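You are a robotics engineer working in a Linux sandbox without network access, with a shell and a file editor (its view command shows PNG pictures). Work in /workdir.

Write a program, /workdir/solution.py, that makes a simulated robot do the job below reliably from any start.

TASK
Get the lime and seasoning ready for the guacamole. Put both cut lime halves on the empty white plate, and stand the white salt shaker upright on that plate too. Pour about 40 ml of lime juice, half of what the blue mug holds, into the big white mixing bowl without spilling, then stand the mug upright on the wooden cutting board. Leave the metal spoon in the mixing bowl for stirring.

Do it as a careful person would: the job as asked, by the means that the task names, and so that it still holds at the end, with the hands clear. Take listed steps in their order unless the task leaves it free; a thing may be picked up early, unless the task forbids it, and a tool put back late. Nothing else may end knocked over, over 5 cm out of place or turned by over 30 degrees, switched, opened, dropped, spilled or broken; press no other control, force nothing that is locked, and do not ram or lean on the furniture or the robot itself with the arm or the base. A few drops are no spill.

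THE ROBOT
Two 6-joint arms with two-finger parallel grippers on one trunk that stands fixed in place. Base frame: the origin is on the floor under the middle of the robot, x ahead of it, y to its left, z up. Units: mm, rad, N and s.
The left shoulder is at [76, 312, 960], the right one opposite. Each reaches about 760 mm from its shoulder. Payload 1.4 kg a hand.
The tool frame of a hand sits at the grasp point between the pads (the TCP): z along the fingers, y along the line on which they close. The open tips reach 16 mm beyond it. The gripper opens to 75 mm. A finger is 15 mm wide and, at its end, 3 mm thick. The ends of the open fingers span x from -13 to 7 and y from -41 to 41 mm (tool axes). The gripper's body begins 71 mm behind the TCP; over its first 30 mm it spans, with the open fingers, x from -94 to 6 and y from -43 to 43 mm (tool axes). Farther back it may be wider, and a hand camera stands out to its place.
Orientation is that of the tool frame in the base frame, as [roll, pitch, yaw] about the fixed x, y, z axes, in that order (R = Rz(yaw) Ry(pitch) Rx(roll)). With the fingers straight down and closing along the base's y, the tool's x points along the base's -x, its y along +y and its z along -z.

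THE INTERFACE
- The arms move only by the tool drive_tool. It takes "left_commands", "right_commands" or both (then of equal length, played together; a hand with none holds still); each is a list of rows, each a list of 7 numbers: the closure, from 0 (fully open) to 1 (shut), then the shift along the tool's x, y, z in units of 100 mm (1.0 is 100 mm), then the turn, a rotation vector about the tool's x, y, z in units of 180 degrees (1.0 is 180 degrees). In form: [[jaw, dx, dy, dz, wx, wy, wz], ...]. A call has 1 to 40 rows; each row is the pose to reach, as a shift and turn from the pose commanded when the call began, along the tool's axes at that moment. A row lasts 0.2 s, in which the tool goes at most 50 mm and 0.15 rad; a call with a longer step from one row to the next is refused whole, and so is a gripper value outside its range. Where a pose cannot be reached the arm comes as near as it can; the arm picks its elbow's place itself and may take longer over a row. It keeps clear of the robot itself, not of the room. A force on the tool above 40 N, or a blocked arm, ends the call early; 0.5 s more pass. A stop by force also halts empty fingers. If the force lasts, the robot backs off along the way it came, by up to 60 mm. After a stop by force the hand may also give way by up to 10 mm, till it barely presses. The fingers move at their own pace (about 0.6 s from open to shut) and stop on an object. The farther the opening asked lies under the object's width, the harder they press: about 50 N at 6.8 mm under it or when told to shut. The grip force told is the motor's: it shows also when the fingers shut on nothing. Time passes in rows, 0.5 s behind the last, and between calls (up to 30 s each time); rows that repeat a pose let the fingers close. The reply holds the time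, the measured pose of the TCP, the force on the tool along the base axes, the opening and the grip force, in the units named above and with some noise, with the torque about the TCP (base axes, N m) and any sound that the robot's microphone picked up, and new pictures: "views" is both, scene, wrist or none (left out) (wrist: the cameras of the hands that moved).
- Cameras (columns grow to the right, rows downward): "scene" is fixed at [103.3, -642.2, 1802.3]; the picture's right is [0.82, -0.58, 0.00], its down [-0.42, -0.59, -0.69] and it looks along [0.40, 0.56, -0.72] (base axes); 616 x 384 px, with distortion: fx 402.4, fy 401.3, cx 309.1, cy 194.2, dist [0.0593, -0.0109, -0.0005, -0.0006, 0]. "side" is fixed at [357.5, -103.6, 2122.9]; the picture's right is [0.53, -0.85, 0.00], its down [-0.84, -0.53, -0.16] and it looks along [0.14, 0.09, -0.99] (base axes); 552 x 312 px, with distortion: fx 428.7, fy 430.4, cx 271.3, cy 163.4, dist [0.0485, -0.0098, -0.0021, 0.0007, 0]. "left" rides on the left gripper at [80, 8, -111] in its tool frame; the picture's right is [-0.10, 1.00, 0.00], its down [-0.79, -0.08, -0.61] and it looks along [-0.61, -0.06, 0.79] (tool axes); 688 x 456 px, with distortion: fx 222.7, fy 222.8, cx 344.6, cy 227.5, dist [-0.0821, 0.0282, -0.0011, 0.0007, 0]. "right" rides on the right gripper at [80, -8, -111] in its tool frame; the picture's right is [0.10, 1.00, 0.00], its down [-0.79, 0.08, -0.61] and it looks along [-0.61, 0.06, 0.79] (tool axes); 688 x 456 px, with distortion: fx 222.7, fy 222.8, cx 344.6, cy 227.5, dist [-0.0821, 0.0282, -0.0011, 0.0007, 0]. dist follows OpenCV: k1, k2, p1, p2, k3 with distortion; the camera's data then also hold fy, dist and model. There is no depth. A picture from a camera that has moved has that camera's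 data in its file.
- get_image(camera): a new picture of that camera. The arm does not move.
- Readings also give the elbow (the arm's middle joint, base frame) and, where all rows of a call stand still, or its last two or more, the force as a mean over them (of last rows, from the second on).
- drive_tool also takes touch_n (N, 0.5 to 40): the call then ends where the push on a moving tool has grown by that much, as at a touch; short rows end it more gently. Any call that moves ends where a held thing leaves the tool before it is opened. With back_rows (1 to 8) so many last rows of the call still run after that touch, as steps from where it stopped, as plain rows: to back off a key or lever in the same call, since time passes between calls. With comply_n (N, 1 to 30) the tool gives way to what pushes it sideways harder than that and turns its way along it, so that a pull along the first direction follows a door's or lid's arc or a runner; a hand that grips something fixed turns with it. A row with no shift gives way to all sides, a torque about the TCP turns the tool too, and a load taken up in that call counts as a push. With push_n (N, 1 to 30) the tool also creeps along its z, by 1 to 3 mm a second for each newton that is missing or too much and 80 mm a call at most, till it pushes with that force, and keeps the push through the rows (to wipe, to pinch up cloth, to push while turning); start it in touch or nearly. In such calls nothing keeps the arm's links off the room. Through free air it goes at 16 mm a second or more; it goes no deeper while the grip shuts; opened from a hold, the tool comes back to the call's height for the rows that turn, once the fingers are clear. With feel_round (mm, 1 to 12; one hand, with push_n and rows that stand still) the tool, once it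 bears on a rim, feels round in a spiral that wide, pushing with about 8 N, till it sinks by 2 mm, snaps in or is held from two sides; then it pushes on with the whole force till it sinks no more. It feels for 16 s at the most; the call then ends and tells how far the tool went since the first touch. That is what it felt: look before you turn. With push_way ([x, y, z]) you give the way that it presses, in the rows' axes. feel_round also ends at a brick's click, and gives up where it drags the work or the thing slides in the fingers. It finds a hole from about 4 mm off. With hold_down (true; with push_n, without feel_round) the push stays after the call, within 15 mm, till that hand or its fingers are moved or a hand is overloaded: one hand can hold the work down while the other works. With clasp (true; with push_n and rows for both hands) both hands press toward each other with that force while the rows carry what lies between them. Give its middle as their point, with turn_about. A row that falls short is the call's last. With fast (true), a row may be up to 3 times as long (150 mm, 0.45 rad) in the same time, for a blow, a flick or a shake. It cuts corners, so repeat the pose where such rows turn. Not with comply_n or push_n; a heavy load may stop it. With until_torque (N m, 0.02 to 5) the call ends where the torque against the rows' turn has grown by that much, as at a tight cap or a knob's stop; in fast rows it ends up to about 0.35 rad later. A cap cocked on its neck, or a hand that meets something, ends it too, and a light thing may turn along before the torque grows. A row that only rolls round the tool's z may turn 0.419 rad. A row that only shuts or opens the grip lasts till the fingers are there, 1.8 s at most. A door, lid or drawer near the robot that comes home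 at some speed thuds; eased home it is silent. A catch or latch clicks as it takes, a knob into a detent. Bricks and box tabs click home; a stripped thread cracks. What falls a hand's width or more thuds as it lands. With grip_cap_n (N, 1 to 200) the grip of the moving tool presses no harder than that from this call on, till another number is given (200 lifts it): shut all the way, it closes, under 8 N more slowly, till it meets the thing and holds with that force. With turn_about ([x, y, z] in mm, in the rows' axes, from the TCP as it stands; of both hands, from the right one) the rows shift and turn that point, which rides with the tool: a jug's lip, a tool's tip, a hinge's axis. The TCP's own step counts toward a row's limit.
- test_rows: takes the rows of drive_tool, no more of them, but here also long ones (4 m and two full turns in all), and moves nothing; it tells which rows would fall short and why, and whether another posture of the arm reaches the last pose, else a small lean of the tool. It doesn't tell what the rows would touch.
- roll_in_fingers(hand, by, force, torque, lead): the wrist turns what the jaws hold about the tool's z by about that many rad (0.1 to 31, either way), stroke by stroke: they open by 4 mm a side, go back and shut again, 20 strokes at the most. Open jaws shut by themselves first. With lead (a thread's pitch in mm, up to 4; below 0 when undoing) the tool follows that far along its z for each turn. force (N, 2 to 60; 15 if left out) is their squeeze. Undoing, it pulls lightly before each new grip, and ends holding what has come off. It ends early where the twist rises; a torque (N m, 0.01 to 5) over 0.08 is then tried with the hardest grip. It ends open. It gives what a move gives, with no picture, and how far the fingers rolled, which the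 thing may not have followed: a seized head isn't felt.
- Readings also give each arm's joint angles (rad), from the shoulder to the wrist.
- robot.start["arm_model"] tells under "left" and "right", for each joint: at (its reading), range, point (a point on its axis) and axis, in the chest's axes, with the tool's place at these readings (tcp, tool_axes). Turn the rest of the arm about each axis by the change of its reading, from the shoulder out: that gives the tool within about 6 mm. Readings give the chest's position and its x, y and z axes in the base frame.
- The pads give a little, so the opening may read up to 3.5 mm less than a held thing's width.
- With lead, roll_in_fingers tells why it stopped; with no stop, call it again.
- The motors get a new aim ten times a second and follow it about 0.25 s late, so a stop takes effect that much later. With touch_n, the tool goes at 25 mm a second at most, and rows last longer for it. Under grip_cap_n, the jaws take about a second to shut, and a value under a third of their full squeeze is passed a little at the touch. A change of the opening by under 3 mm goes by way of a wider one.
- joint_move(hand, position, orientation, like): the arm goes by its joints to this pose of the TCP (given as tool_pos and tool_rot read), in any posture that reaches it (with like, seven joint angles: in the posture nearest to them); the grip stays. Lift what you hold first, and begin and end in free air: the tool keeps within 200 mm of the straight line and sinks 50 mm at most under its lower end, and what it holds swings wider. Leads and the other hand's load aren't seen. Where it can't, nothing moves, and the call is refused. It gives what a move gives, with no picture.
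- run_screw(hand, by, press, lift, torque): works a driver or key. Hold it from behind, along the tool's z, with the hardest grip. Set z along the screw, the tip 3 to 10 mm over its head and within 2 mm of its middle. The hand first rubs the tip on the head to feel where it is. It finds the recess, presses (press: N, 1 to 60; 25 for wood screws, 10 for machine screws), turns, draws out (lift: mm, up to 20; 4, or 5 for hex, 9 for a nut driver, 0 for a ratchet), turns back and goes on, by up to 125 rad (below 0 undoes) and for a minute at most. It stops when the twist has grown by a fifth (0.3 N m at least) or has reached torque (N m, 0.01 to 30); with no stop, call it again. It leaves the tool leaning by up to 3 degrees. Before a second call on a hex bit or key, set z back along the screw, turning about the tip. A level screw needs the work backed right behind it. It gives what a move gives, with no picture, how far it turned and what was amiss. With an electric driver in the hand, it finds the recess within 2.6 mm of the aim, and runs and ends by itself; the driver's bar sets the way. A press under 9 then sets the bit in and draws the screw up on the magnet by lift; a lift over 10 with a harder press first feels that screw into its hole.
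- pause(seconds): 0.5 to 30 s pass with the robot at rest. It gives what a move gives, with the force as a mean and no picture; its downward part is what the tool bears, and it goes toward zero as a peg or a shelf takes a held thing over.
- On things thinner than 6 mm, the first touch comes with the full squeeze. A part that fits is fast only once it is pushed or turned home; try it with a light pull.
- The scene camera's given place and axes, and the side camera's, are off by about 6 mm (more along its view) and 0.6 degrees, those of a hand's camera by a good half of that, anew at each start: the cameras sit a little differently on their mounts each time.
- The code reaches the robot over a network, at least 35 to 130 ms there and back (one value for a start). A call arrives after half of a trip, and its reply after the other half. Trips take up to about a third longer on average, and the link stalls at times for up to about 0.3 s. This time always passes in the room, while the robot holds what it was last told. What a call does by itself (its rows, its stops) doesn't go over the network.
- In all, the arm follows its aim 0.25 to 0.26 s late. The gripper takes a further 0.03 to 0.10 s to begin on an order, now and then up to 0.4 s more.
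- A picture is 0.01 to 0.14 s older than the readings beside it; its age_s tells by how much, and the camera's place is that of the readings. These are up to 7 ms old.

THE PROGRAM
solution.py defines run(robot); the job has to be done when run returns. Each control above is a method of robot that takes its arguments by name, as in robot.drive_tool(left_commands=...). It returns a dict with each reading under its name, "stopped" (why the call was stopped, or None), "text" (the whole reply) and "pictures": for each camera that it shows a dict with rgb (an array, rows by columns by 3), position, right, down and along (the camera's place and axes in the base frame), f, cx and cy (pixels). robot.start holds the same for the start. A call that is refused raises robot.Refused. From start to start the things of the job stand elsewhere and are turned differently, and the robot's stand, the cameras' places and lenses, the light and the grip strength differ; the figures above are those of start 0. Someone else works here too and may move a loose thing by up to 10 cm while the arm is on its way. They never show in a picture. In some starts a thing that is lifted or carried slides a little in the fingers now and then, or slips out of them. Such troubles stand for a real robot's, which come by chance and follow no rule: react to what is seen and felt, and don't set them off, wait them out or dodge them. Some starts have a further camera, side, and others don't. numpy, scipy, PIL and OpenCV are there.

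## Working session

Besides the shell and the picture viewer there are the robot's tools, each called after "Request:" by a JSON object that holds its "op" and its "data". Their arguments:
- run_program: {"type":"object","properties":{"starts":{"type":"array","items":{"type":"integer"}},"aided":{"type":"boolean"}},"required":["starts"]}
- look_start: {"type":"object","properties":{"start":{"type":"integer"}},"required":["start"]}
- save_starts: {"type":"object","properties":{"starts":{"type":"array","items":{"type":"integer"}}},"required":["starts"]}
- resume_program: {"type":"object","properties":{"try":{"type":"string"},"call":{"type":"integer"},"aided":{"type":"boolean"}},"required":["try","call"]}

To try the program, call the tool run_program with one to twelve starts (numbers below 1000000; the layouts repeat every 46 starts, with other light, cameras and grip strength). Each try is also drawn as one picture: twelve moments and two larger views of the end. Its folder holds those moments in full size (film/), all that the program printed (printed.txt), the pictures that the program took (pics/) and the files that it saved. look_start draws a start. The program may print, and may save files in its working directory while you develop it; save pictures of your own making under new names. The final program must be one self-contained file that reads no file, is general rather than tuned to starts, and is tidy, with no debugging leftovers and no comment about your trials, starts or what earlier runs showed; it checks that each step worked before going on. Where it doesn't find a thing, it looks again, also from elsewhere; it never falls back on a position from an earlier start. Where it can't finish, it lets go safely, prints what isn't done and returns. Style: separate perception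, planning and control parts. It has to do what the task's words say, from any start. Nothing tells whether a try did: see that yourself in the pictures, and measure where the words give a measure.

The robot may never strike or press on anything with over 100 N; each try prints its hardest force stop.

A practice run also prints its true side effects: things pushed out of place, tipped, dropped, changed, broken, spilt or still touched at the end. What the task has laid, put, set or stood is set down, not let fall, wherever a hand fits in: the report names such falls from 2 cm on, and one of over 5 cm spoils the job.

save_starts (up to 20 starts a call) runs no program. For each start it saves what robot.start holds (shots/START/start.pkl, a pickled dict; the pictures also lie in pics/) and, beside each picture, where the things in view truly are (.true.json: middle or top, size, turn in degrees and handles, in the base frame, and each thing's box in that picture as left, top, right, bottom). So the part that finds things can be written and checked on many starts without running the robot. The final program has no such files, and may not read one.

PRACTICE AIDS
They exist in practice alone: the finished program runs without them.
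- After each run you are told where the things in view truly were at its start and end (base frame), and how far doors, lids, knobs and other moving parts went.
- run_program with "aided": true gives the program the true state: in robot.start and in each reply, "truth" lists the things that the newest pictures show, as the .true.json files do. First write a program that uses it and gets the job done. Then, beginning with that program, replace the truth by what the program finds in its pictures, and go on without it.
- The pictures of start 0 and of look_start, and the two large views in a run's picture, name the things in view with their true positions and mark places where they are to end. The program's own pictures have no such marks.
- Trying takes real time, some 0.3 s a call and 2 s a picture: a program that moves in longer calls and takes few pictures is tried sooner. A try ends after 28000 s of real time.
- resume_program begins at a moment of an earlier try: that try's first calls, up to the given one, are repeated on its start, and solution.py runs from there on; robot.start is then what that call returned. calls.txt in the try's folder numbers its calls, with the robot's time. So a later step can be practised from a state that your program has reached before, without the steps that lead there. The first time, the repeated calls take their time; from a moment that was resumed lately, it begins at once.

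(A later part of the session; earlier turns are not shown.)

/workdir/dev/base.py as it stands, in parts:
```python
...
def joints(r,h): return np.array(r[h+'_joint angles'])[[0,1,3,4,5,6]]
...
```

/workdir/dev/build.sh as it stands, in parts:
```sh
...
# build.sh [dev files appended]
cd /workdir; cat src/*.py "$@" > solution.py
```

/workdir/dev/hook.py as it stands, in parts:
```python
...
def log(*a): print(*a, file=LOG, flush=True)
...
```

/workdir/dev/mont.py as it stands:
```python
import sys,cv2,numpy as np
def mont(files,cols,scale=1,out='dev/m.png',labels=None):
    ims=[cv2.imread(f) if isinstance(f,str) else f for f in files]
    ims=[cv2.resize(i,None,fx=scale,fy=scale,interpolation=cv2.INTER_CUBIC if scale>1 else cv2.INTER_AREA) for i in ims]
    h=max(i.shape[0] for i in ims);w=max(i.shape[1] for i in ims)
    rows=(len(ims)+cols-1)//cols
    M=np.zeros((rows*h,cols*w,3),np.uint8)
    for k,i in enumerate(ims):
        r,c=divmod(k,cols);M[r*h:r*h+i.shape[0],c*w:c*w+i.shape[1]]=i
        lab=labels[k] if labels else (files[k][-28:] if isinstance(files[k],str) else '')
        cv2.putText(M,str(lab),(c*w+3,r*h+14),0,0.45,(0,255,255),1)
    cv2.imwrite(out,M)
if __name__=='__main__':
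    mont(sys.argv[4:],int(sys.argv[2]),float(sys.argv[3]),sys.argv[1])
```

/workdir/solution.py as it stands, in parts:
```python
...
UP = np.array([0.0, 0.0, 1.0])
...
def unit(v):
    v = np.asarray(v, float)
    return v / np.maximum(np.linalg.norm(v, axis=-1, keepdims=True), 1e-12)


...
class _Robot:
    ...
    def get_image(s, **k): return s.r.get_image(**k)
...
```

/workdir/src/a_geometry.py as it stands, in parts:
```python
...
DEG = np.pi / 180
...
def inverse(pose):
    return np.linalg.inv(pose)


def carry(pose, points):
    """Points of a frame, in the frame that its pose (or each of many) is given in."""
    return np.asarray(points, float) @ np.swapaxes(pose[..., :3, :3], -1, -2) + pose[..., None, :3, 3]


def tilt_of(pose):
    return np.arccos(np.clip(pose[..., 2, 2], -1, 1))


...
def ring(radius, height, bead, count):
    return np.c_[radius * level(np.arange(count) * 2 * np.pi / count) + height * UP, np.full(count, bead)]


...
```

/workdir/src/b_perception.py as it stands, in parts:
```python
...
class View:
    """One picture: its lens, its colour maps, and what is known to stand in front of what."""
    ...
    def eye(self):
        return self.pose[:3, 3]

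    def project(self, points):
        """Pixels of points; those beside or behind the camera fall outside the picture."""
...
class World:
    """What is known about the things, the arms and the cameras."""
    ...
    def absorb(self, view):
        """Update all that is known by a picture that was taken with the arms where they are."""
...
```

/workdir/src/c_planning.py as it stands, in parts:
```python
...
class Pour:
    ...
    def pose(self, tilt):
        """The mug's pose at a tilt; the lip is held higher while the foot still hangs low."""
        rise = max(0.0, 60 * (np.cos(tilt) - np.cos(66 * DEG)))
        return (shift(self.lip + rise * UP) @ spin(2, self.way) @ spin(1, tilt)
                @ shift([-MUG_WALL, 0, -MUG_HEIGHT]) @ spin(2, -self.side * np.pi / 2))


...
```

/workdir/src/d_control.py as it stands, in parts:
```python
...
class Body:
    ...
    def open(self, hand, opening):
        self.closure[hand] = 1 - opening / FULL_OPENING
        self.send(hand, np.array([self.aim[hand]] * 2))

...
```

View /workdir/dev/m.png

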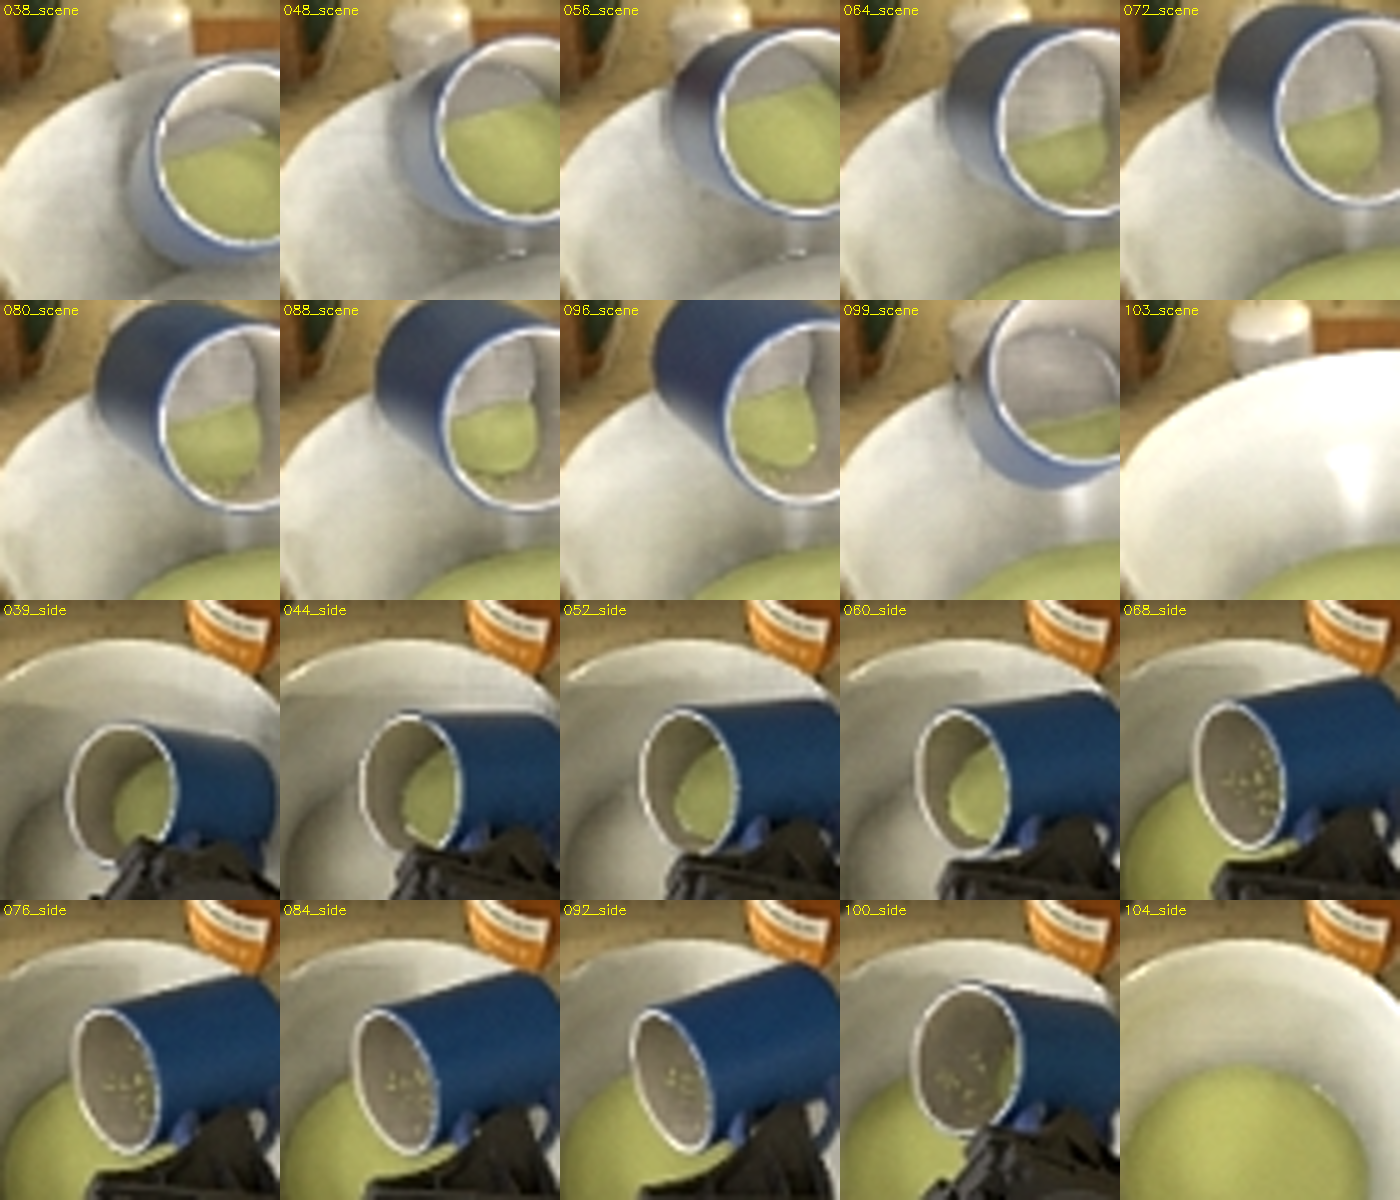

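```bash
cd /workdir && rm -f dev/m.png; sed -n 76,135p runs/007_start38/log.txt | grep -v held | cut -c1-200; cat > dev/v2.py <<'E'
exec(open('/workdir/dev/lib.py').read())
def rays(v,px):
    n=cv2.undistortPoints(np.float64(px).reshape(-1,1,2),np.array([[v.focal[0],0,v.centre[0]],[0,v.focal[1],v.centre[1]],[0,0,1]]),v.distortion)[:,0]
    return np.c_[n,np.ones(len(n))]@v.pose[:3,:3].T
FL=6.
def rin(z):return 33.3+1.7*z/95
G=np.array([(x,y,z) for x in np.arange(-35,35.1,1.5) for y in np.arange(-35,35.1,1.5) for z in np.arange(FL+.5,95,1)]);G=G[np.hypot(G[:,0],G[:,1])<rin(G[:,2])]
def measure(v,pose):
    rim=v.project(carry(pose,ring(33,95,0,40)[:,:3]));m=np.zeros(v.rgb.shape[:2],np.uint8);cv2.fillPoly(m,[np.int32(np.rint(rim))],1)
    r,c=np.nonzero(m);d=rays(v,np.c_[c,r]);L=np.log(v.rgb[r,c]+6);g=np.clip((L[:,1]-L[:,2]-0.3)/0.25,0,1)-.5
    H=np.sort(carry(pose,G)[:,2]);vols=np.arange(2,130,1.);lev=H[(vols*1000/2.25).astype(int)];sc=[]
    for l in lev:
        p=carry(inverse(pose),v.eye+d*((l-v.eye[2])/d[:,2])[:,None]);ins=(np.hypot(p[:,0],p[:,1])<rin(p[:,2]))&(p[:,2]>FL)&(p[:,2]<95)
        sc.append((g*ins).sum())
    k=np.argmax(sc);return vols[k],sc[k]*2,(g>0).sum(),lev[k]
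if __name__=='__main__':
  ims=[];labs=[]
  for n in [32,33,37,40,44,47,51,54,61,68,75,82,85,86]:
    D,name,raw=pickle.load(open(f'runs/007_start38/w{n:03d}.pkl','rb'));w=World();w.__dict__=D;v=View(name,raw);w.absorb(v);pose=w.pose('mug')
    r=measure(v,pose);print(n,name,f'tilt {tilt_of(pose)/DEG:.1f}',np.array(r))
    im=cv2.resize(np.uint8(np.clip(raw['rgb'][...,::-1]*1.3,0,255)),None,fx=5,fy=5,interpolation=cv2.INTER_CUBIC)
    pts=np.vstack([ring(rin(z),z,0,90)[:,:3] for z in np.arange(FL,95,.5)]+[ring(q,FL,0,90)[:,:3] for q in range(33)]);P=carry(pose,pts);P=P[np.abs(P[:,2]-r[3])<.1]
    for a in v.project(P):cv2.circle(im,tuple(((a+.5)*5).astype(int)),1,(0,0,255),-1)
    for a in v.project(carry(pose,np.vstack([ring(37,95,0,40),ring(33.3,FL,0,40)])[:,:3])):cv2.circle(im,tuple(((a+.5)*5).astype(int)),1,(255,0,255),-1)
    c=(v.project(carry(pose,[[0,0,80]]))[0]*5).astype(int);ims.append(im[c[1]-130:c[1]+130,c[0]-140:c[0]+140]);labs.append(f'{n} {r[0]}')
  mont(ims,5,1,labels=labs)
E
export OMP_NUM_THREADS=1 OPENBLAS_NUM_THREADS=1; python dev/v2.py
```

```text
  see 32 scene dtool [0. 0. 0.] [0. 0. 0.] boa:0.74/0.92 bow:0.73/1.00 mug:0.60/0.57 pla:0.52/1.00 fir:0.58/0.82 sal:0.36/0.92 spo:1.00/0.88
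  see 33 side dtool [0. 0. 0.] [0. 0. 0.] boa:0.75/0.98 bow:0.72/1.00 mug:0.48/0.52 pla:1.00/1.00 fir:0.28/1.00 sec:0.50/1.00 sal:1.00/1.00 spo:1.00/0.88
TILT 55
    call 34 t=71.0 r rows 9 at [ 671.4  -68.2 1039.8] p68 lead [ 3.3 -1.4 48.6] F [3.1, 2.1, -2.9] w 12.9 g 59.2 
    call 35 t=72.8 r rows 6 at [ 671.5  -71.8 1049.9] p69 lead [ 2.  -2.5 67.4] F [5.3, 2.7, -2.6] w 12.9 g 59.0 
   settled [ 5.3  2.5 34. ]
  see 36 right dtool [ 0.3 -0.7 -0.6] [-0.1  0.1 -0.1] boa:0.06/1.00 bow:0.56/0.64 mug:0.42/0.53 sal:0.56/1.00 spo:0.71/0.33
  see 37 side dtool [0. 0. 0.] [0. 0. 0.] boa:0.75/0.96 bow:0.71/1.00 mug:0.47/0.50 pla:1.00/1.00 fir:0.44/1.00 sec:0.33/1.00 sal:1.00/1.00 spo:1.00/0.88
  see 39 right dtool [ 0.1  0.  -0.1] [-0.  0. -0.] boa:0.06/0.90 bow:0.56/0.67 mug:0.42/0.52 sal:0.56/0.93 spo:0.70/0.34
  see 40 scene dtool [0. 0. 0.] [0. 0. 0.] boa:0.72/0.93 bow:0.71/1.00 mug:0.60/0.46 pla:0.54/1.00 fir:0.63/0.83 sal:0.33/0.91 spo:1.00/0.88
TILT 60
    call 41 t=80.5 r rows 7 at [ 673.   -73.7 1054.6] p72 lead [-0.4 -0.1 63.1] F [6.1, 4.2, -3.2] w 12.9 g 59.3 
    call 42 t=81.6 r rows 3 at [ 672.2  -70.8 1056.4] p72 lead [-0.3 -0.2 66.3] F [9.9, 5.4, -2.6] w 12.9 g 59.0 
   settled [ 4.3  2.2 28. ]
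  see 43 right dtool [ 0.2 -0.8 -0.2] [-0.  -0.  -0.1] boa:0.05/1.00 bow:0.56/0.64 mug:0.42/0.62 sal:0.54/0.93 spo:0.62/0.32
  see 44 side dtool [0. 0. 0.] [0. 0. 0.] boa:0.75/0.98 bow:0.67/1.00 mug:0.47/0.43 pla:1.00/1.00 fir:0.56/1.00 sal:1.00/1.00 spo:1.00/0.90
  see 46 right dtool [ 0.1 -0.3  0.1] [ 0. -0. -0.] boa:0.05/1.00 bow:0.56/0.62 mug:0.42/0.60 sal:0.54/0.98 spo:0.61/0.37
  see 47 scene dtool [0. 0. 0.] [0. 0. 0.] boa:0.68/0.93 bow:0.69/1.00 mug:0.60/0.55 pla:0.54/1.00 fir:0.53/0.80 sal:0.30/0.90 spo:1.00/0.88
TILT 63
    call 48 t=88.9 r rows 5 at [ 673.5  -70.8 1059.4] p74 lead [-2.3  0.3 63.4] F [7.8, 3.2, -2.3] w 12.9 g 59.2 
    call 49 t=90.1 r rows 3 at [ 672.3  -69.3 1058.8] p74 lead [-1.4 -0.  62.7] F [3.9, 1.7, -3.5] w 12.9 g 58.5 
   settled [ 3.7  1.2 25.8]
  see 50 right dtool [ 0.2 -0.3  0.1] [-0. -0. -0.] boa:0.03/0.80 bow:0.56/0.66 mug:0.42/0.66 sal:0.51/0.98 spo:0.34/0.35
  see 51 side dtool [0. 0. 0.] [0. 0. 0.] boa:0.75/0.96 bow:0.65/1.00 mug:0.52/0.44 pla:1.00/1.00 fir:0.78/1.00 sal:1.00/1.00 spo:1.00/0.88
  see 53 right dtool [ 0.1 -0.   0. ] [ 0.  0. -0.] boa:0.03/0.80 bow:0.56/0.63 mug:0.42/0.67 sal:0.52/0.98 spo:0.36/0.30
  see 54 scene dtool [0. 0. 0.] [0. 0. 0.] boa:0.67/0.94 bow:0.67/1.00 mug:0.60/0.56 pla:0.55/1.00 fir:0.42/0.75 sal:0.27/0.89 spo:1.00/0.88
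TILT 66
    call 55 t=98.0 r rows 5 at [ 673.7  -67.9 1067.1] p77 lead [-3.5 -0.7 54.3] F [7.9, 4.4, -2.6] w 12.8 g 59.0 
    call 56 t=99.2 r rows 3 at [ 673.5  -68.1 1066.7] p77 lead [-3.3 -0.9 52.7] F [6.7, 3.4, -2.4] w 12.8 g 58.7 
   settled [ 1.9  0.8 17.9]
  see 57 right dtool [0.2 0.1 0.1] [ 0.  0. -0.] boa:0.03/1.00 bow:0.57/0.64 mug:0.42/0.70 sal:0.49/0.92 spo:0.24/0.28
  see 58 side dtool [0. 0. 0.] [0. 0. 0.] boa:0.77/0.98 bow:0.62/1.00 mug:0.53/0.48 pla:1.00/1.00 fir:0.94/1.00 sal:1.00/1.00 spo:1.00/0.90
  see 60 right dtool [0.1 0.1 0. ] [-0.  0. -0.] boa:0.03/1.00 bow:0.57/0.67 mug:0.42/0.73 sal:0.49/0.90 spo:0.18/0.14
  see 61 scene dtool [0. 0. 0.] [0. 0. 0.] boa:0.65/0.94 bow:0.67/1.00 mug:0.64/0.55 pla:0.55/1.00 fir:0.42/0.75 spo:1.00/0.89
TILT 69
    call 62 t=106.4 r rows 5 at [ 672.9  -66.6 1069.2] p78 lead [-3.7 -1.7 52.7] F [6.0, 2.9, -2.9] w 12.8 g 58.9 
    call 63 t=107.5 r rows 3 at [ 672.7  -67.1 1066.2] p78 lead [-3.2 -2.  53. ] F [4.3, 2.0, -2.7] w 12.8 g 58.7 
   settled [ 2.2  0.7 21. ]
  see 64 right dtool [0.1 0.1 0.1] [ 0. -0. -0.] boa:0.03/1.00 bow:0.56/0.65 mug:0.42/0.74 sal:0.50/0.95 spo:0.11/0.25
  see 65 side dtool [0. 0. 0.] [0. 0. 0.] boa:0.75/0.96 bow:0.63/0.98 mug:0.54/0.53 pla:1.00/1.00 fir:1.00/1.00 sal:1.00/1.00 spo:1.00/0.90
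32 scene tilt 46.8 [  58.   123.8  376.  1005.9]
33 side tilt 46.8 [  82.    45.7  131.  1011.5]
37 side tilt 54.9 [  57.    44.9  112.  1020.5]
40 scene tilt 55.0 [  54.   137.5  381.  1020. ]
44 side tilt 60.1 [  53.    49.6  119.  1027.9]
47 scene tilt 60.1 [  56.   161.2  403.  1028.7]
51 side tilt 63.1 [  57.    55.8  120.  1032.4]
54 scene tilt 63.1 [   5.     9.8   98.  1013.3]
61 scene tilt 65.9 [   7.    14.1  112.  1025. ]
68 scene tilt 69.0 [   7.    26.4  147.  1025.5]
75 scene tilt 71.8 [   5.    34.1  134.  1027.1]
82 scene tilt 75.8 [   6.    33.3  146.  1036.3]
85 scene tilt 48.3 [   8.   11.   58. 1030.]
86 side tilt 48.3 [   6.     1.3   16.  1028.4]
```

View /workdir/dev/m.png

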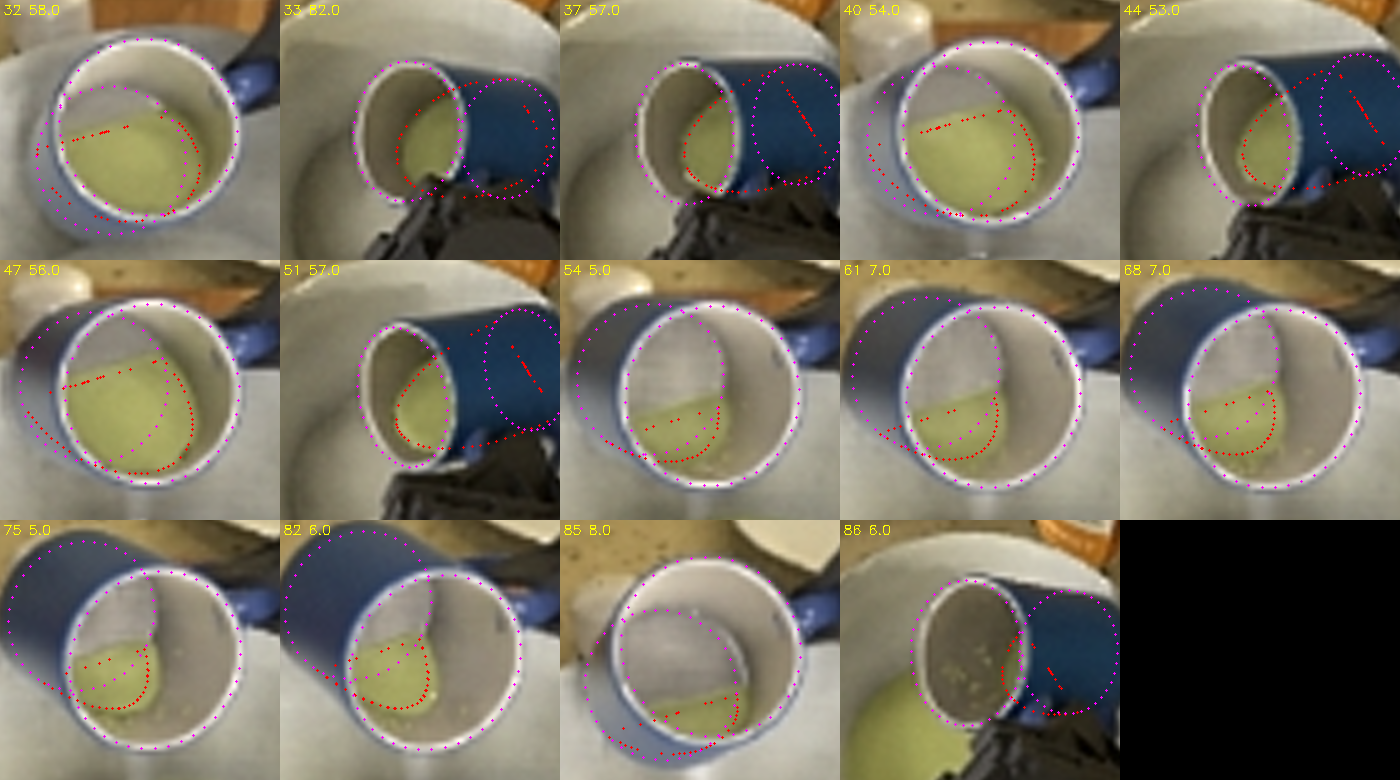

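```bash
cd /workdir && cat > dev/mk1.py <<'E'
exec(open('/workdir/dev/lib.py').read())
f=open('runs/007_start38/joints.pkl','rb');L={}
try:
    while 1:r=pickle.load(f);L[r[0]]=r
except EOFError:pass
def rows(prev,n):
    st=inverse(L[prev][2][-1])@L[n][2];return np.c_[np.ones(len(st)),st[:,:3,3]/100,Rotation.from_matrix(st[:,:3,:3]).as_rotvec()/np.pi].round(6).tolist()
open('solution.py','w').write(f'''import time
def run(robot):
    r=robot.drive_tool(right_commands={rows(42,48)});print(r['t'])
    robot.get_image(camera='scene')
    r=robot.drive_tool(right_commands={rows(48,49)});print(r['t'])
    for k in range(24):
        r=robot.get_image(camera='scene');print(k,r.get('t'),r['text'][:60].replace(chr(10),' '))
        time.sleep(0.1)
    print(robot.pause(seconds=1)['text'])
''')
E
python dev/mk1.py; cat solution.py | cut -c1-300
```

```text
import time
def run(robot):
    r=robot.drive_tool(right_commands=[[1.0, -0.002099, 0.000738, -0.003639, 0.00132, -4.4e-05, -0.002328], [1.0, -0.006782, 0.002797, -0.008693, 0.003915, -0.000215, -0.007008], [1.0, -0.012225, 0.005685, -0.010511, 0.006443, -0.000506, -0.011719], [1.0, -0.015223, 0.007404, -0.010317, 0.007685, -0
    robot.get_image(camera='scene')
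    r=robot.drive_tool(right_commands=[[1.0, -0.002825, 0.008376, 0.000245, -0.000572, -0.000463, 0.000978], [1.0, -0.00565, 0.016752, 0.00049, -0.001145, -0.000926, 0.001955], [1.0, -0.00565, 0.016752, 0.00049, -0.001145, -0.000926, 0.001955]]);print(r['t'])
    for k in range(24):
        r=robot.get_image(camera='scene');print(k,r.get('t'),r['text'][:60].replace(chr(10),' '))
        time.sleep(0.1)
    print(robot.pause(seconds=1)['text'])
```

Request:
{"op": "resume_program", "data": {"try": "007_start38", "call": 45}}

```text
start 38: the program ran to its end; ended at 94 s after 28 calls; force stops 0; side effects: mug tipped; mug is still touched; picture: runs/008_start38/film.png
truly, at the start (base frame, mm): lime half middle [618.0, -184.0, 948.0], turned -180.0 degrees; side plate top [670.0, -415.0, 921.0], turned -180.0 degrees; lime half middle [554.0, -178.0, 948.0], turned -140.0 degrees; salt shaker middle [782.0, -159.0, 980.0], turned 82.0 degrees; mug middle [512.0, 48.0, 982.0], turned -159.0 degrees; mixing bowl middle [710.0, -10.0, 983.0], turned 180.0 degrees; cutting board top [624.0, -40.0, 935.0], turned 180.0 degrees; spoon middle [583.0, 161.0, 944.0], turned 179.0 degrees; red onion middle [430.0, 600.0, 948.0], turned 180.0 degrees; dishwasher start button middle [412.0, 10.0, 825.0], slid to -0.0 (shut 0.0, open 2.0); cilantro bunch middle [429.0, 747.0, 953.0], turned 180.0 degrees; side plate middle [670.0, -415.0, 925.0], turned -180.0 degrees; dishwasher power button middle [412.0, 70.0, 825.0], slid to -0.0 (shut 0.0, open 2.0); dishwasher door middle [443.0, -178.0, 524.0], turned to -0.0 degrees (shut 0.0, open 88.0); cutlery drawer middle [517.0, 565.0, 752.0], slid to 0.0 (shut 0.0, open 360.0); cutting board middle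 [624.0, -40.0, 925.0], turned -179.0 degrees
truly, at the end (base frame, mm): lime half middle [618.0, -184.0, 948.0], turned -180.0 degrees; side plate top [670.0, -415.0, 921.0], turned -180.0 degrees; lime half middle [554.0, -178.0, 948.0], turned -140.0 degrees; salt shaker middle [782.0, -159.0, 980.0], turned 82.0 degrees; mug middle [713.0, -51.0, 1052.0], turned -146.0 degrees; mixing bowl middle [710.0, -10.0, 983.0], turned 180.0 degrees; cutting board top [624.0, -40.0, 935.0], turned -180.0 degrees; spoon middle [583.0, 161.0, 944.0], turned 179.0 degrees; cutting board middle [624.0, -39.0, 925.0], turned -179.0 degrees; honey bottle middle [870.0, -72.0, 981.0], turned 55.0 degrees; lid middle [870.0, -72.0, 925.0], turned 55.0 degrees; teapot lid middle [956.0, -148.0, 1007.0], turned -180.0 degrees; kettle switch middle [807.0, 188.0, 953.0], turned to 0.0 degrees (shut 0.0, open 14.0); glass teapot middle [963.0, -165.0, 972.0], turned -68.0 degrees; lid middle [904.0, -282.0, 1080.0], turned -92.0 degrees; tea box lid middle [972.0, 0.0, 983.0], turned to -0.0 degrees (shut 0.0, open 100.0)
truly, parts that move: dishwasher start button slides from 0 (shut) to 2 (open) mm: -0 at the start, -0 to -0 on the way, -0 at the end; dishwasher power button slides from 0 (shut) to 2 (open) mm: -0 at the start, -0 to -0 on the way, -0 at the end; dishwasher door turns from 0 (shut) to 88 (open) degrees: -0 at the start, -0 to -0 on the way, -0 at the end; cutlery drawer slides from 0 (shut) to 360 (open) mm: 0 at the start, 0 to 0 on the way, 0 at the end; kettle switch turns from 0 (shut) to 14 (open) degrees: 0 at the start, 0 to 0 on the way, 0 at the end; tea box lid turns from 0 (shut) to 100 (open) degrees: -0 at the start, -0 to -0 on the way, -0 at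 the end
86.8
88.1
0 None taken
1 None taken
2 None taken
3 None taken
4 None taken
5 None taken
6 None taken
7 None taken
8 None taken
9 None taken
10 None taken
11 None taken
12 None taken
13 None taken
14 None taken
15 None taken
16 None taken
17 None taken
18 None taken
19 None taken
20 None taken
21 None taken
22 None taken
23 None taken
t: 94.0
left_tool_pos: [268.8, 379.0, 1150.2]
left_tool_rot: [-3.141, 0.612, 3.141]
left_force: [-1.2, -0.3, -1.2]
left_mean force: [0.18, 0.24, 0.03]
left_torque: [0.05, 0.01, 0.0]
left_width: 75.0
left_gripper_force: 0.1
left_joint angles: [-0.487, -0.318, 0.0, 1.422, 1.48, 1.299, -0.408]
left_elbow: [1.6, 272.4, 1212.2]
right_tool_pos: [672.5, -65.6, 1073.0]
right_tool_rot: [-1.829, 0.366, -1.503]
right_force: [4.9, 2.6, -2.7]
right_mean force: [5.12, 2.4, -2.84]
right_torque: [-0.05, 0.25, 0.04]
right_width: 12.7
right_gripper_force: 58.8
right_joint angles: [0.506, 0.705, 0.0, 1.161, -0.04, 1.904, -1.108]
right_elbow: [227.8, -207.3, 1160.0]
chest position: [0.1, -0.1, 959.9]
chest axes: [[1.0, 0.0, -0.0001], [0.0, 1.0, 0.0], [0.0001, 0.0, 1.0]]
```

```bash
cd /workdir && rm -f dev/m.png; ls runs/008_start38/pics | tr '\n' ' ' | cut -c1-300; tail -30 runs/008_start38/calls.txt | tr '\n' ';'; cat > dev/v3.py <<'E'
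exec(open('/workdir/dev/lib.py').read())
run,cam=sys.argv[1],sys.argv[2];b=np.array(eval(sys.argv[3]),float);hw,hh,cols,sc=eval(sys.argv[4]);sl=eval(sys.argv[5]) if len(sys.argv)>5 else slice(None)
ims=[];labs=[]
for f in sorted(glob.glob(f'runs/{run}/pics/*_{cam}.png'))[sl]:
    d=json.load(open(f[:-3]+'json'));im=cv2.imread(f);d['rgb']=im
    v=View('x',d);c=v.project(b[None])[0].astype(int)
    ims.append(np.uint8(np.clip(im[max(0,c[1]-hh):c[1]+hh,max(0,c[0]-hw):c[0]+hw]*1.3,0,255)));labs.append(f.split('/')[-1][:3])
mont(ims,cols,sc,labels=labs)
E
python dev/v3.py 008_start38 scene "[745,-5,1010]" "33,42,7,3" "slice(-25,None)"
```

```text
059_scene.json 059_scene.png 061_scene.json 061_scene.png 062_scene.json 062_scene.png 063_scene.json 063_scene.png 064_scene.json 064_scene.png 065_scene.json 065_scene.png 066_scene.json 066_scene.png 067_scene.json 067_scene.png 068_scene.json 068_scene.png 069_scene.json 069_scene.png 070_scene.
44 81.4 s get_image;45 85.2 s pause;46 86.8 s drive_tool;47 86.9 s get_image;48 88.1 s drive_tool;49 88.1 s get_image;50 88.3 s get_image;51 88.5 s get_image;52 88.7 s get_image;53 88.8 s get_image;54 89.0 s get_image;55 89.2 s get_image;56 89.4 s get_image;57 89.5 s get_image;58 89.7 s get_image;59 89.9 s get_image;60 90.1 s get_image;61 90.3 s get_image;62 90.4 s get_image;63 90.6 s get_image;64 90.8 s get_image;65 91.0 s get_image;66 91.2 s get_image;67 91.3 s get_image;68 91.5 s get_image;69 91.7 s get_image;70 91.9 s get_image;71 92.0 s get_image;72 92.3 s get_image;73 94.0 s pause;
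```

View /workdir/dev/m.png

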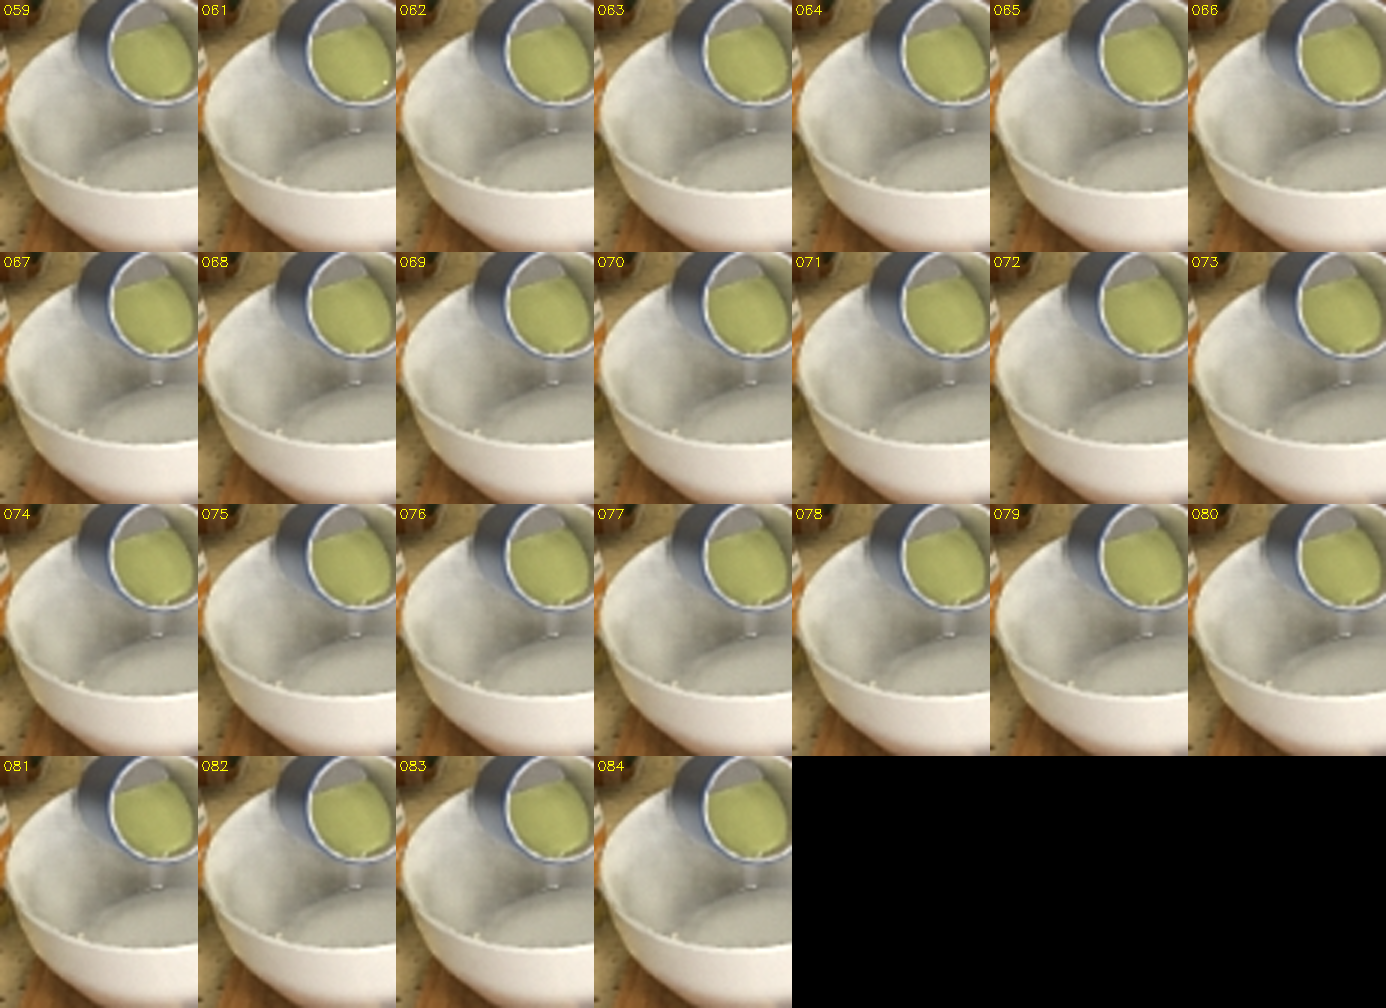

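```bash
cd /workdir && cat > dev/mk2.py <<'E'
exec(open('/workdir/dev/mk1.py').read().split("open('solution.py'")[0])
D,name,raw=pickle.load(open('runs/007_start38/w051.pkl','rb'));w=World();w.__dict__=D
tool=w.tool('right');mug=w.pose('mug');ax=unit(np.cross(UP,mug[:3,2]));lip=mug[:3,3]+95*mug[:3,2]+37*unit(np.cross(ax,mug[:3,2]))
print(lip,ax,tilt_of(mug)/DEG)
axt=tool[:3,:3].T@ax;lt=carry(inverse(tool),[lip])[0]
open('solution.py','w').write(f'''import time,numpy as np
AX=np.array({axt.tolist()});LIP={lt.tolist()}
def tilt(robot,deg,n=1):
    return robot.drive_tool(right_commands=[[1,0,0,0]+list(AX*deg/180*(k+1)/n) for k in range(n)],turn_about=LIP)
def run(robot):
    r=robot.drive_tool(right_commands={rows(42,48)})
    r=robot.drive_tool(right_commands={rows(48,49)})
'''+sys.stdin.read())
E
python dev/mk2.py <<'E'
    for k in range(14):
        r=tilt(robot,1);print(k,r['t'],r['right_tool_pos'],r['right_tool_rot'],r['right_force'])
        robot.get_image(camera='scene');time.sleep(0.7);robot.get_image(camera='scene')
    tilt(robot,-30,6);robot.get_image(camera='scene')
E
```

```text
[ 693.1   10.6 1038.3] [-0.9 -0.5  0. ] 63.10773862909222
```

Request:
{"op": "resume_program", "data": {"try": "007_start38", "call": 45}}

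```text
start 38: the program ran to its end; ended at 113 s after 46 calls; force stops 0; side effects: mug tipped; mug is still touched; picture: runs/009_start38/film.png
truly, at the start (base frame, mm): lime half middle [618.0, -184.0, 948.0], turned -180.0 degrees; side plate top [670.0, -415.0, 921.0], turned -180.0 degrees; lime half middle [554.0, -178.0, 948.0], turned -140.0 degrees; salt shaker middle [782.0, -159.0, 980.0], turned 82.0 degrees; mug middle [512.0, 48.0, 982.0], turned -159.0 degrees; mixing bowl middle [710.0, -10.0, 983.0], turned 180.0 degrees; cutting board top [624.0, -40.0, 935.0], turned 180.0 degrees; spoon middle [583.0, 161.0, 944.0], turned 179.0 degrees; red onion middle [430.0, 600.0, 948.0], turned 180.0 degrees; dishwasher start button middle [412.0, 10.0, 825.0], slid to -0.0 (shut 0.0, open 2.0); cilantro bunch middle [429.0, 747.0, 953.0], turned 180.0 degrees; side plate middle [670.0, -415.0, 925.0], turned -180.0 degrees; dishwasher power button middle [412.0, 70.0, 825.0], slid to -0.0 (shut 0.0, open 2.0); dishwasher door middle [443.0, -178.0, 524.0], turned to -0.0 degrees (shut 0.0, open 88.0); cutlery drawer middle [517.0, 565.0, 752.0], slid to 0.0 (shut 0.0, open 360.0); cutting board middle [624.0, -40.0, 925.0], turned -179.0 degrees
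truly, at the end (base frame, mm): lime half middle [618.0, -184.0, 948.0], turned -180.0 degrees; side plate top [670.0, -415.0, 921.0], turned -180.0 degrees; lime half middle [554.0, -178.0, 948.0], turned -140.0 degrees; salt shaker middle [782.0, -159.0, 980.0], turned 82.0 degrees; mug middle [709.0, -48.0, 1038.0], turned -144.0 degrees; mixing bowl middle [710.0, -10.0, 983.0], turned 180.0 degrees; cutting board top [624.0, -40.0, 935.0], turned -180.0 degrees; spoon middle [583.0, 161.0, 944.0], turned 179.0 degrees; cutting board middle [624.0, -39.0, 925.0], turned -179.0 degrees; honey bottle middle [870.0, -72.0, 981.0], turned 55.0 degrees; lid middle [870.0, -72.0, 925.0], turned 55.0 degrees; teapot lid middle [956.0, -148.0, 1007.0], turned -180.0 degrees; kettle switch middle [807.0, 188.0, 953.0], turned to 0.0 degrees (shut 0.0, open 14.0); glass teapot middle [963.0, -165.0, 972.0], turned -68.0 degrees; tea box lid middle [972.0, 0.0, 983.0], turned to -0.0 degrees (shut 0.0, open 100.0); lid middle [904.0, -282.0, 1080.0], turned -92.0 degrees
truly, parts that move: dishwasher start button slides from 0 (shut) to 2 (open) mm: -0 at the start, -0 to -0 on the way, -0 at the end; dishwasher power button slides from 0 (shut) to 2 (open) mm: -0 at the start, -0 to -0 on the way, -0 at the end; dishwasher door turns from 0 (shut) to 88 (open) degrees: -0 at the start, -0 to -0 on the way, -0 at the end; cutlery drawer slides from 0 (shut) to 360 (open) mm: 0 at the start, 0 to 0 on the way, 0 at the end; kettle switch turns from 0 (shut) to 14 (open) degrees: 0 at the start, 0 to 0 on the way, 0 at the end; tea box lid turns from 0 (shut) to 100 (open) degrees: -0 at the start, -0 to -0 on the way, -0 at the end
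0 88.7 [672.8, -65.4, 1073.4] [-1.82, 0.352, -1.497] [3.5, 1.7, -3.1]
1 90.4 [672.2, -64.8, 1074.3] [-1.811, 0.337, -1.499] [2.8, 0.9, -3.6]
2 92.0 [672.6, -64.5, 1077.7] [-1.796, 0.326, -1.491] [10.0, 3.7, -1.6]
3 93.7 [672.3, -64.3, 1079.1] [-1.791, 0.305, -1.494] [5.1, 3.0, -0.7]
4 95.3 [672.6, -64.1, 1080.5] [-1.782, 0.29, -1.487] [6.6, 4.4, -1.4]
5 96.9 [672.0, -63.9, 1081.3] [-1.772, 0.277, -1.49] [9.0, 5.4, -1.2]
6 98.6 [672.3, -63.4, 1083.8] [-1.759, 0.26, -1.484] [6.3, 3.2, -0.6]
7 100.2 [672.3, -63.4, 1083.6] [-1.753, 0.246, -1.48] [7.0, 3.0, -2.6]
8 101.8 [671.0, -61.5, 1086.6] [-1.738, 0.234, -1.484] [4.8, 2.5, -3.0]
9 103.5 [671.0, -61.4, 1087.5] [-1.735, 0.213, -1.478] [4.0, 0.4, -2.0]
10 105.1 [670.7, -60.9, 1091.9] [-1.712, 0.202, -1.482] [5.7, 3.2, -0.8]
11 106.7 [670.5, -60.7, 1092.8] [-1.707, 0.185, -1.479] [7.4, 2.6, -1.2]
12 108.4 [670.4, -60.6, 1094.7] [-1.703, 0.169, -1.477] [8.8, 4.4, -1.4]
13 110.1 [670.7, -60.5, 1097.4] [-1.685, 0.161, -1.473] [11.3, 6.8, -0.2]
```

```bash
cd /workdir && rm -f dev/m.png; python dev/v3.py 009_start38 scene "[735,5,1010]" "34,42,8,2.5" "slice(-29,None)"
```

```text
(no output)
```

View /workdir/dev/m.png

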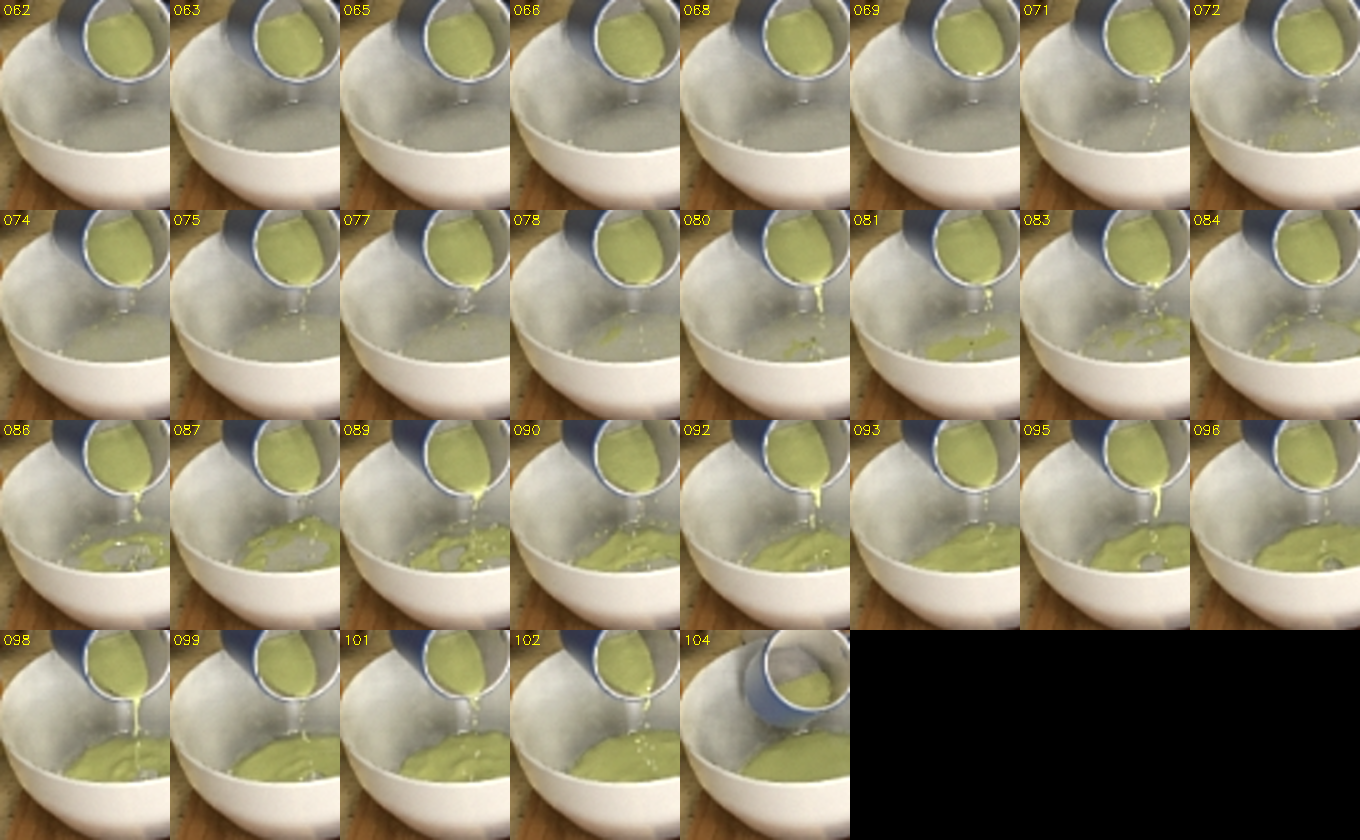

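```bash
cd /workdir && rm -f dev/m.png; ls runs/008_start38/film runs/009_start38/film; python -c "
import cv2
for f in ['runs/008_start38/film.png','runs/007_start38/film/06_95s.png']:print(cv2.imread(f).shape)
"
```

```text
runs/008_start38/film:
00_0s.png
01_29s.png
02_57s.png
03_76s.png
04_88s.png
05_89s.png
06_89s.png
07_90s.png
08_91s.png
09_91s.png
10_92s.png
11_94s.png

runs/009_start38/film:
00_81s.png
01_90s.png
02_92s.png
03_94s.png
04_96s.png
05_99s.png
06_101s.png
07_104s.png
08_106s.png
09_108s.png
10_110s.png
11_113s.png
(1000, 1280, 3)
(400, 640, 3)
```

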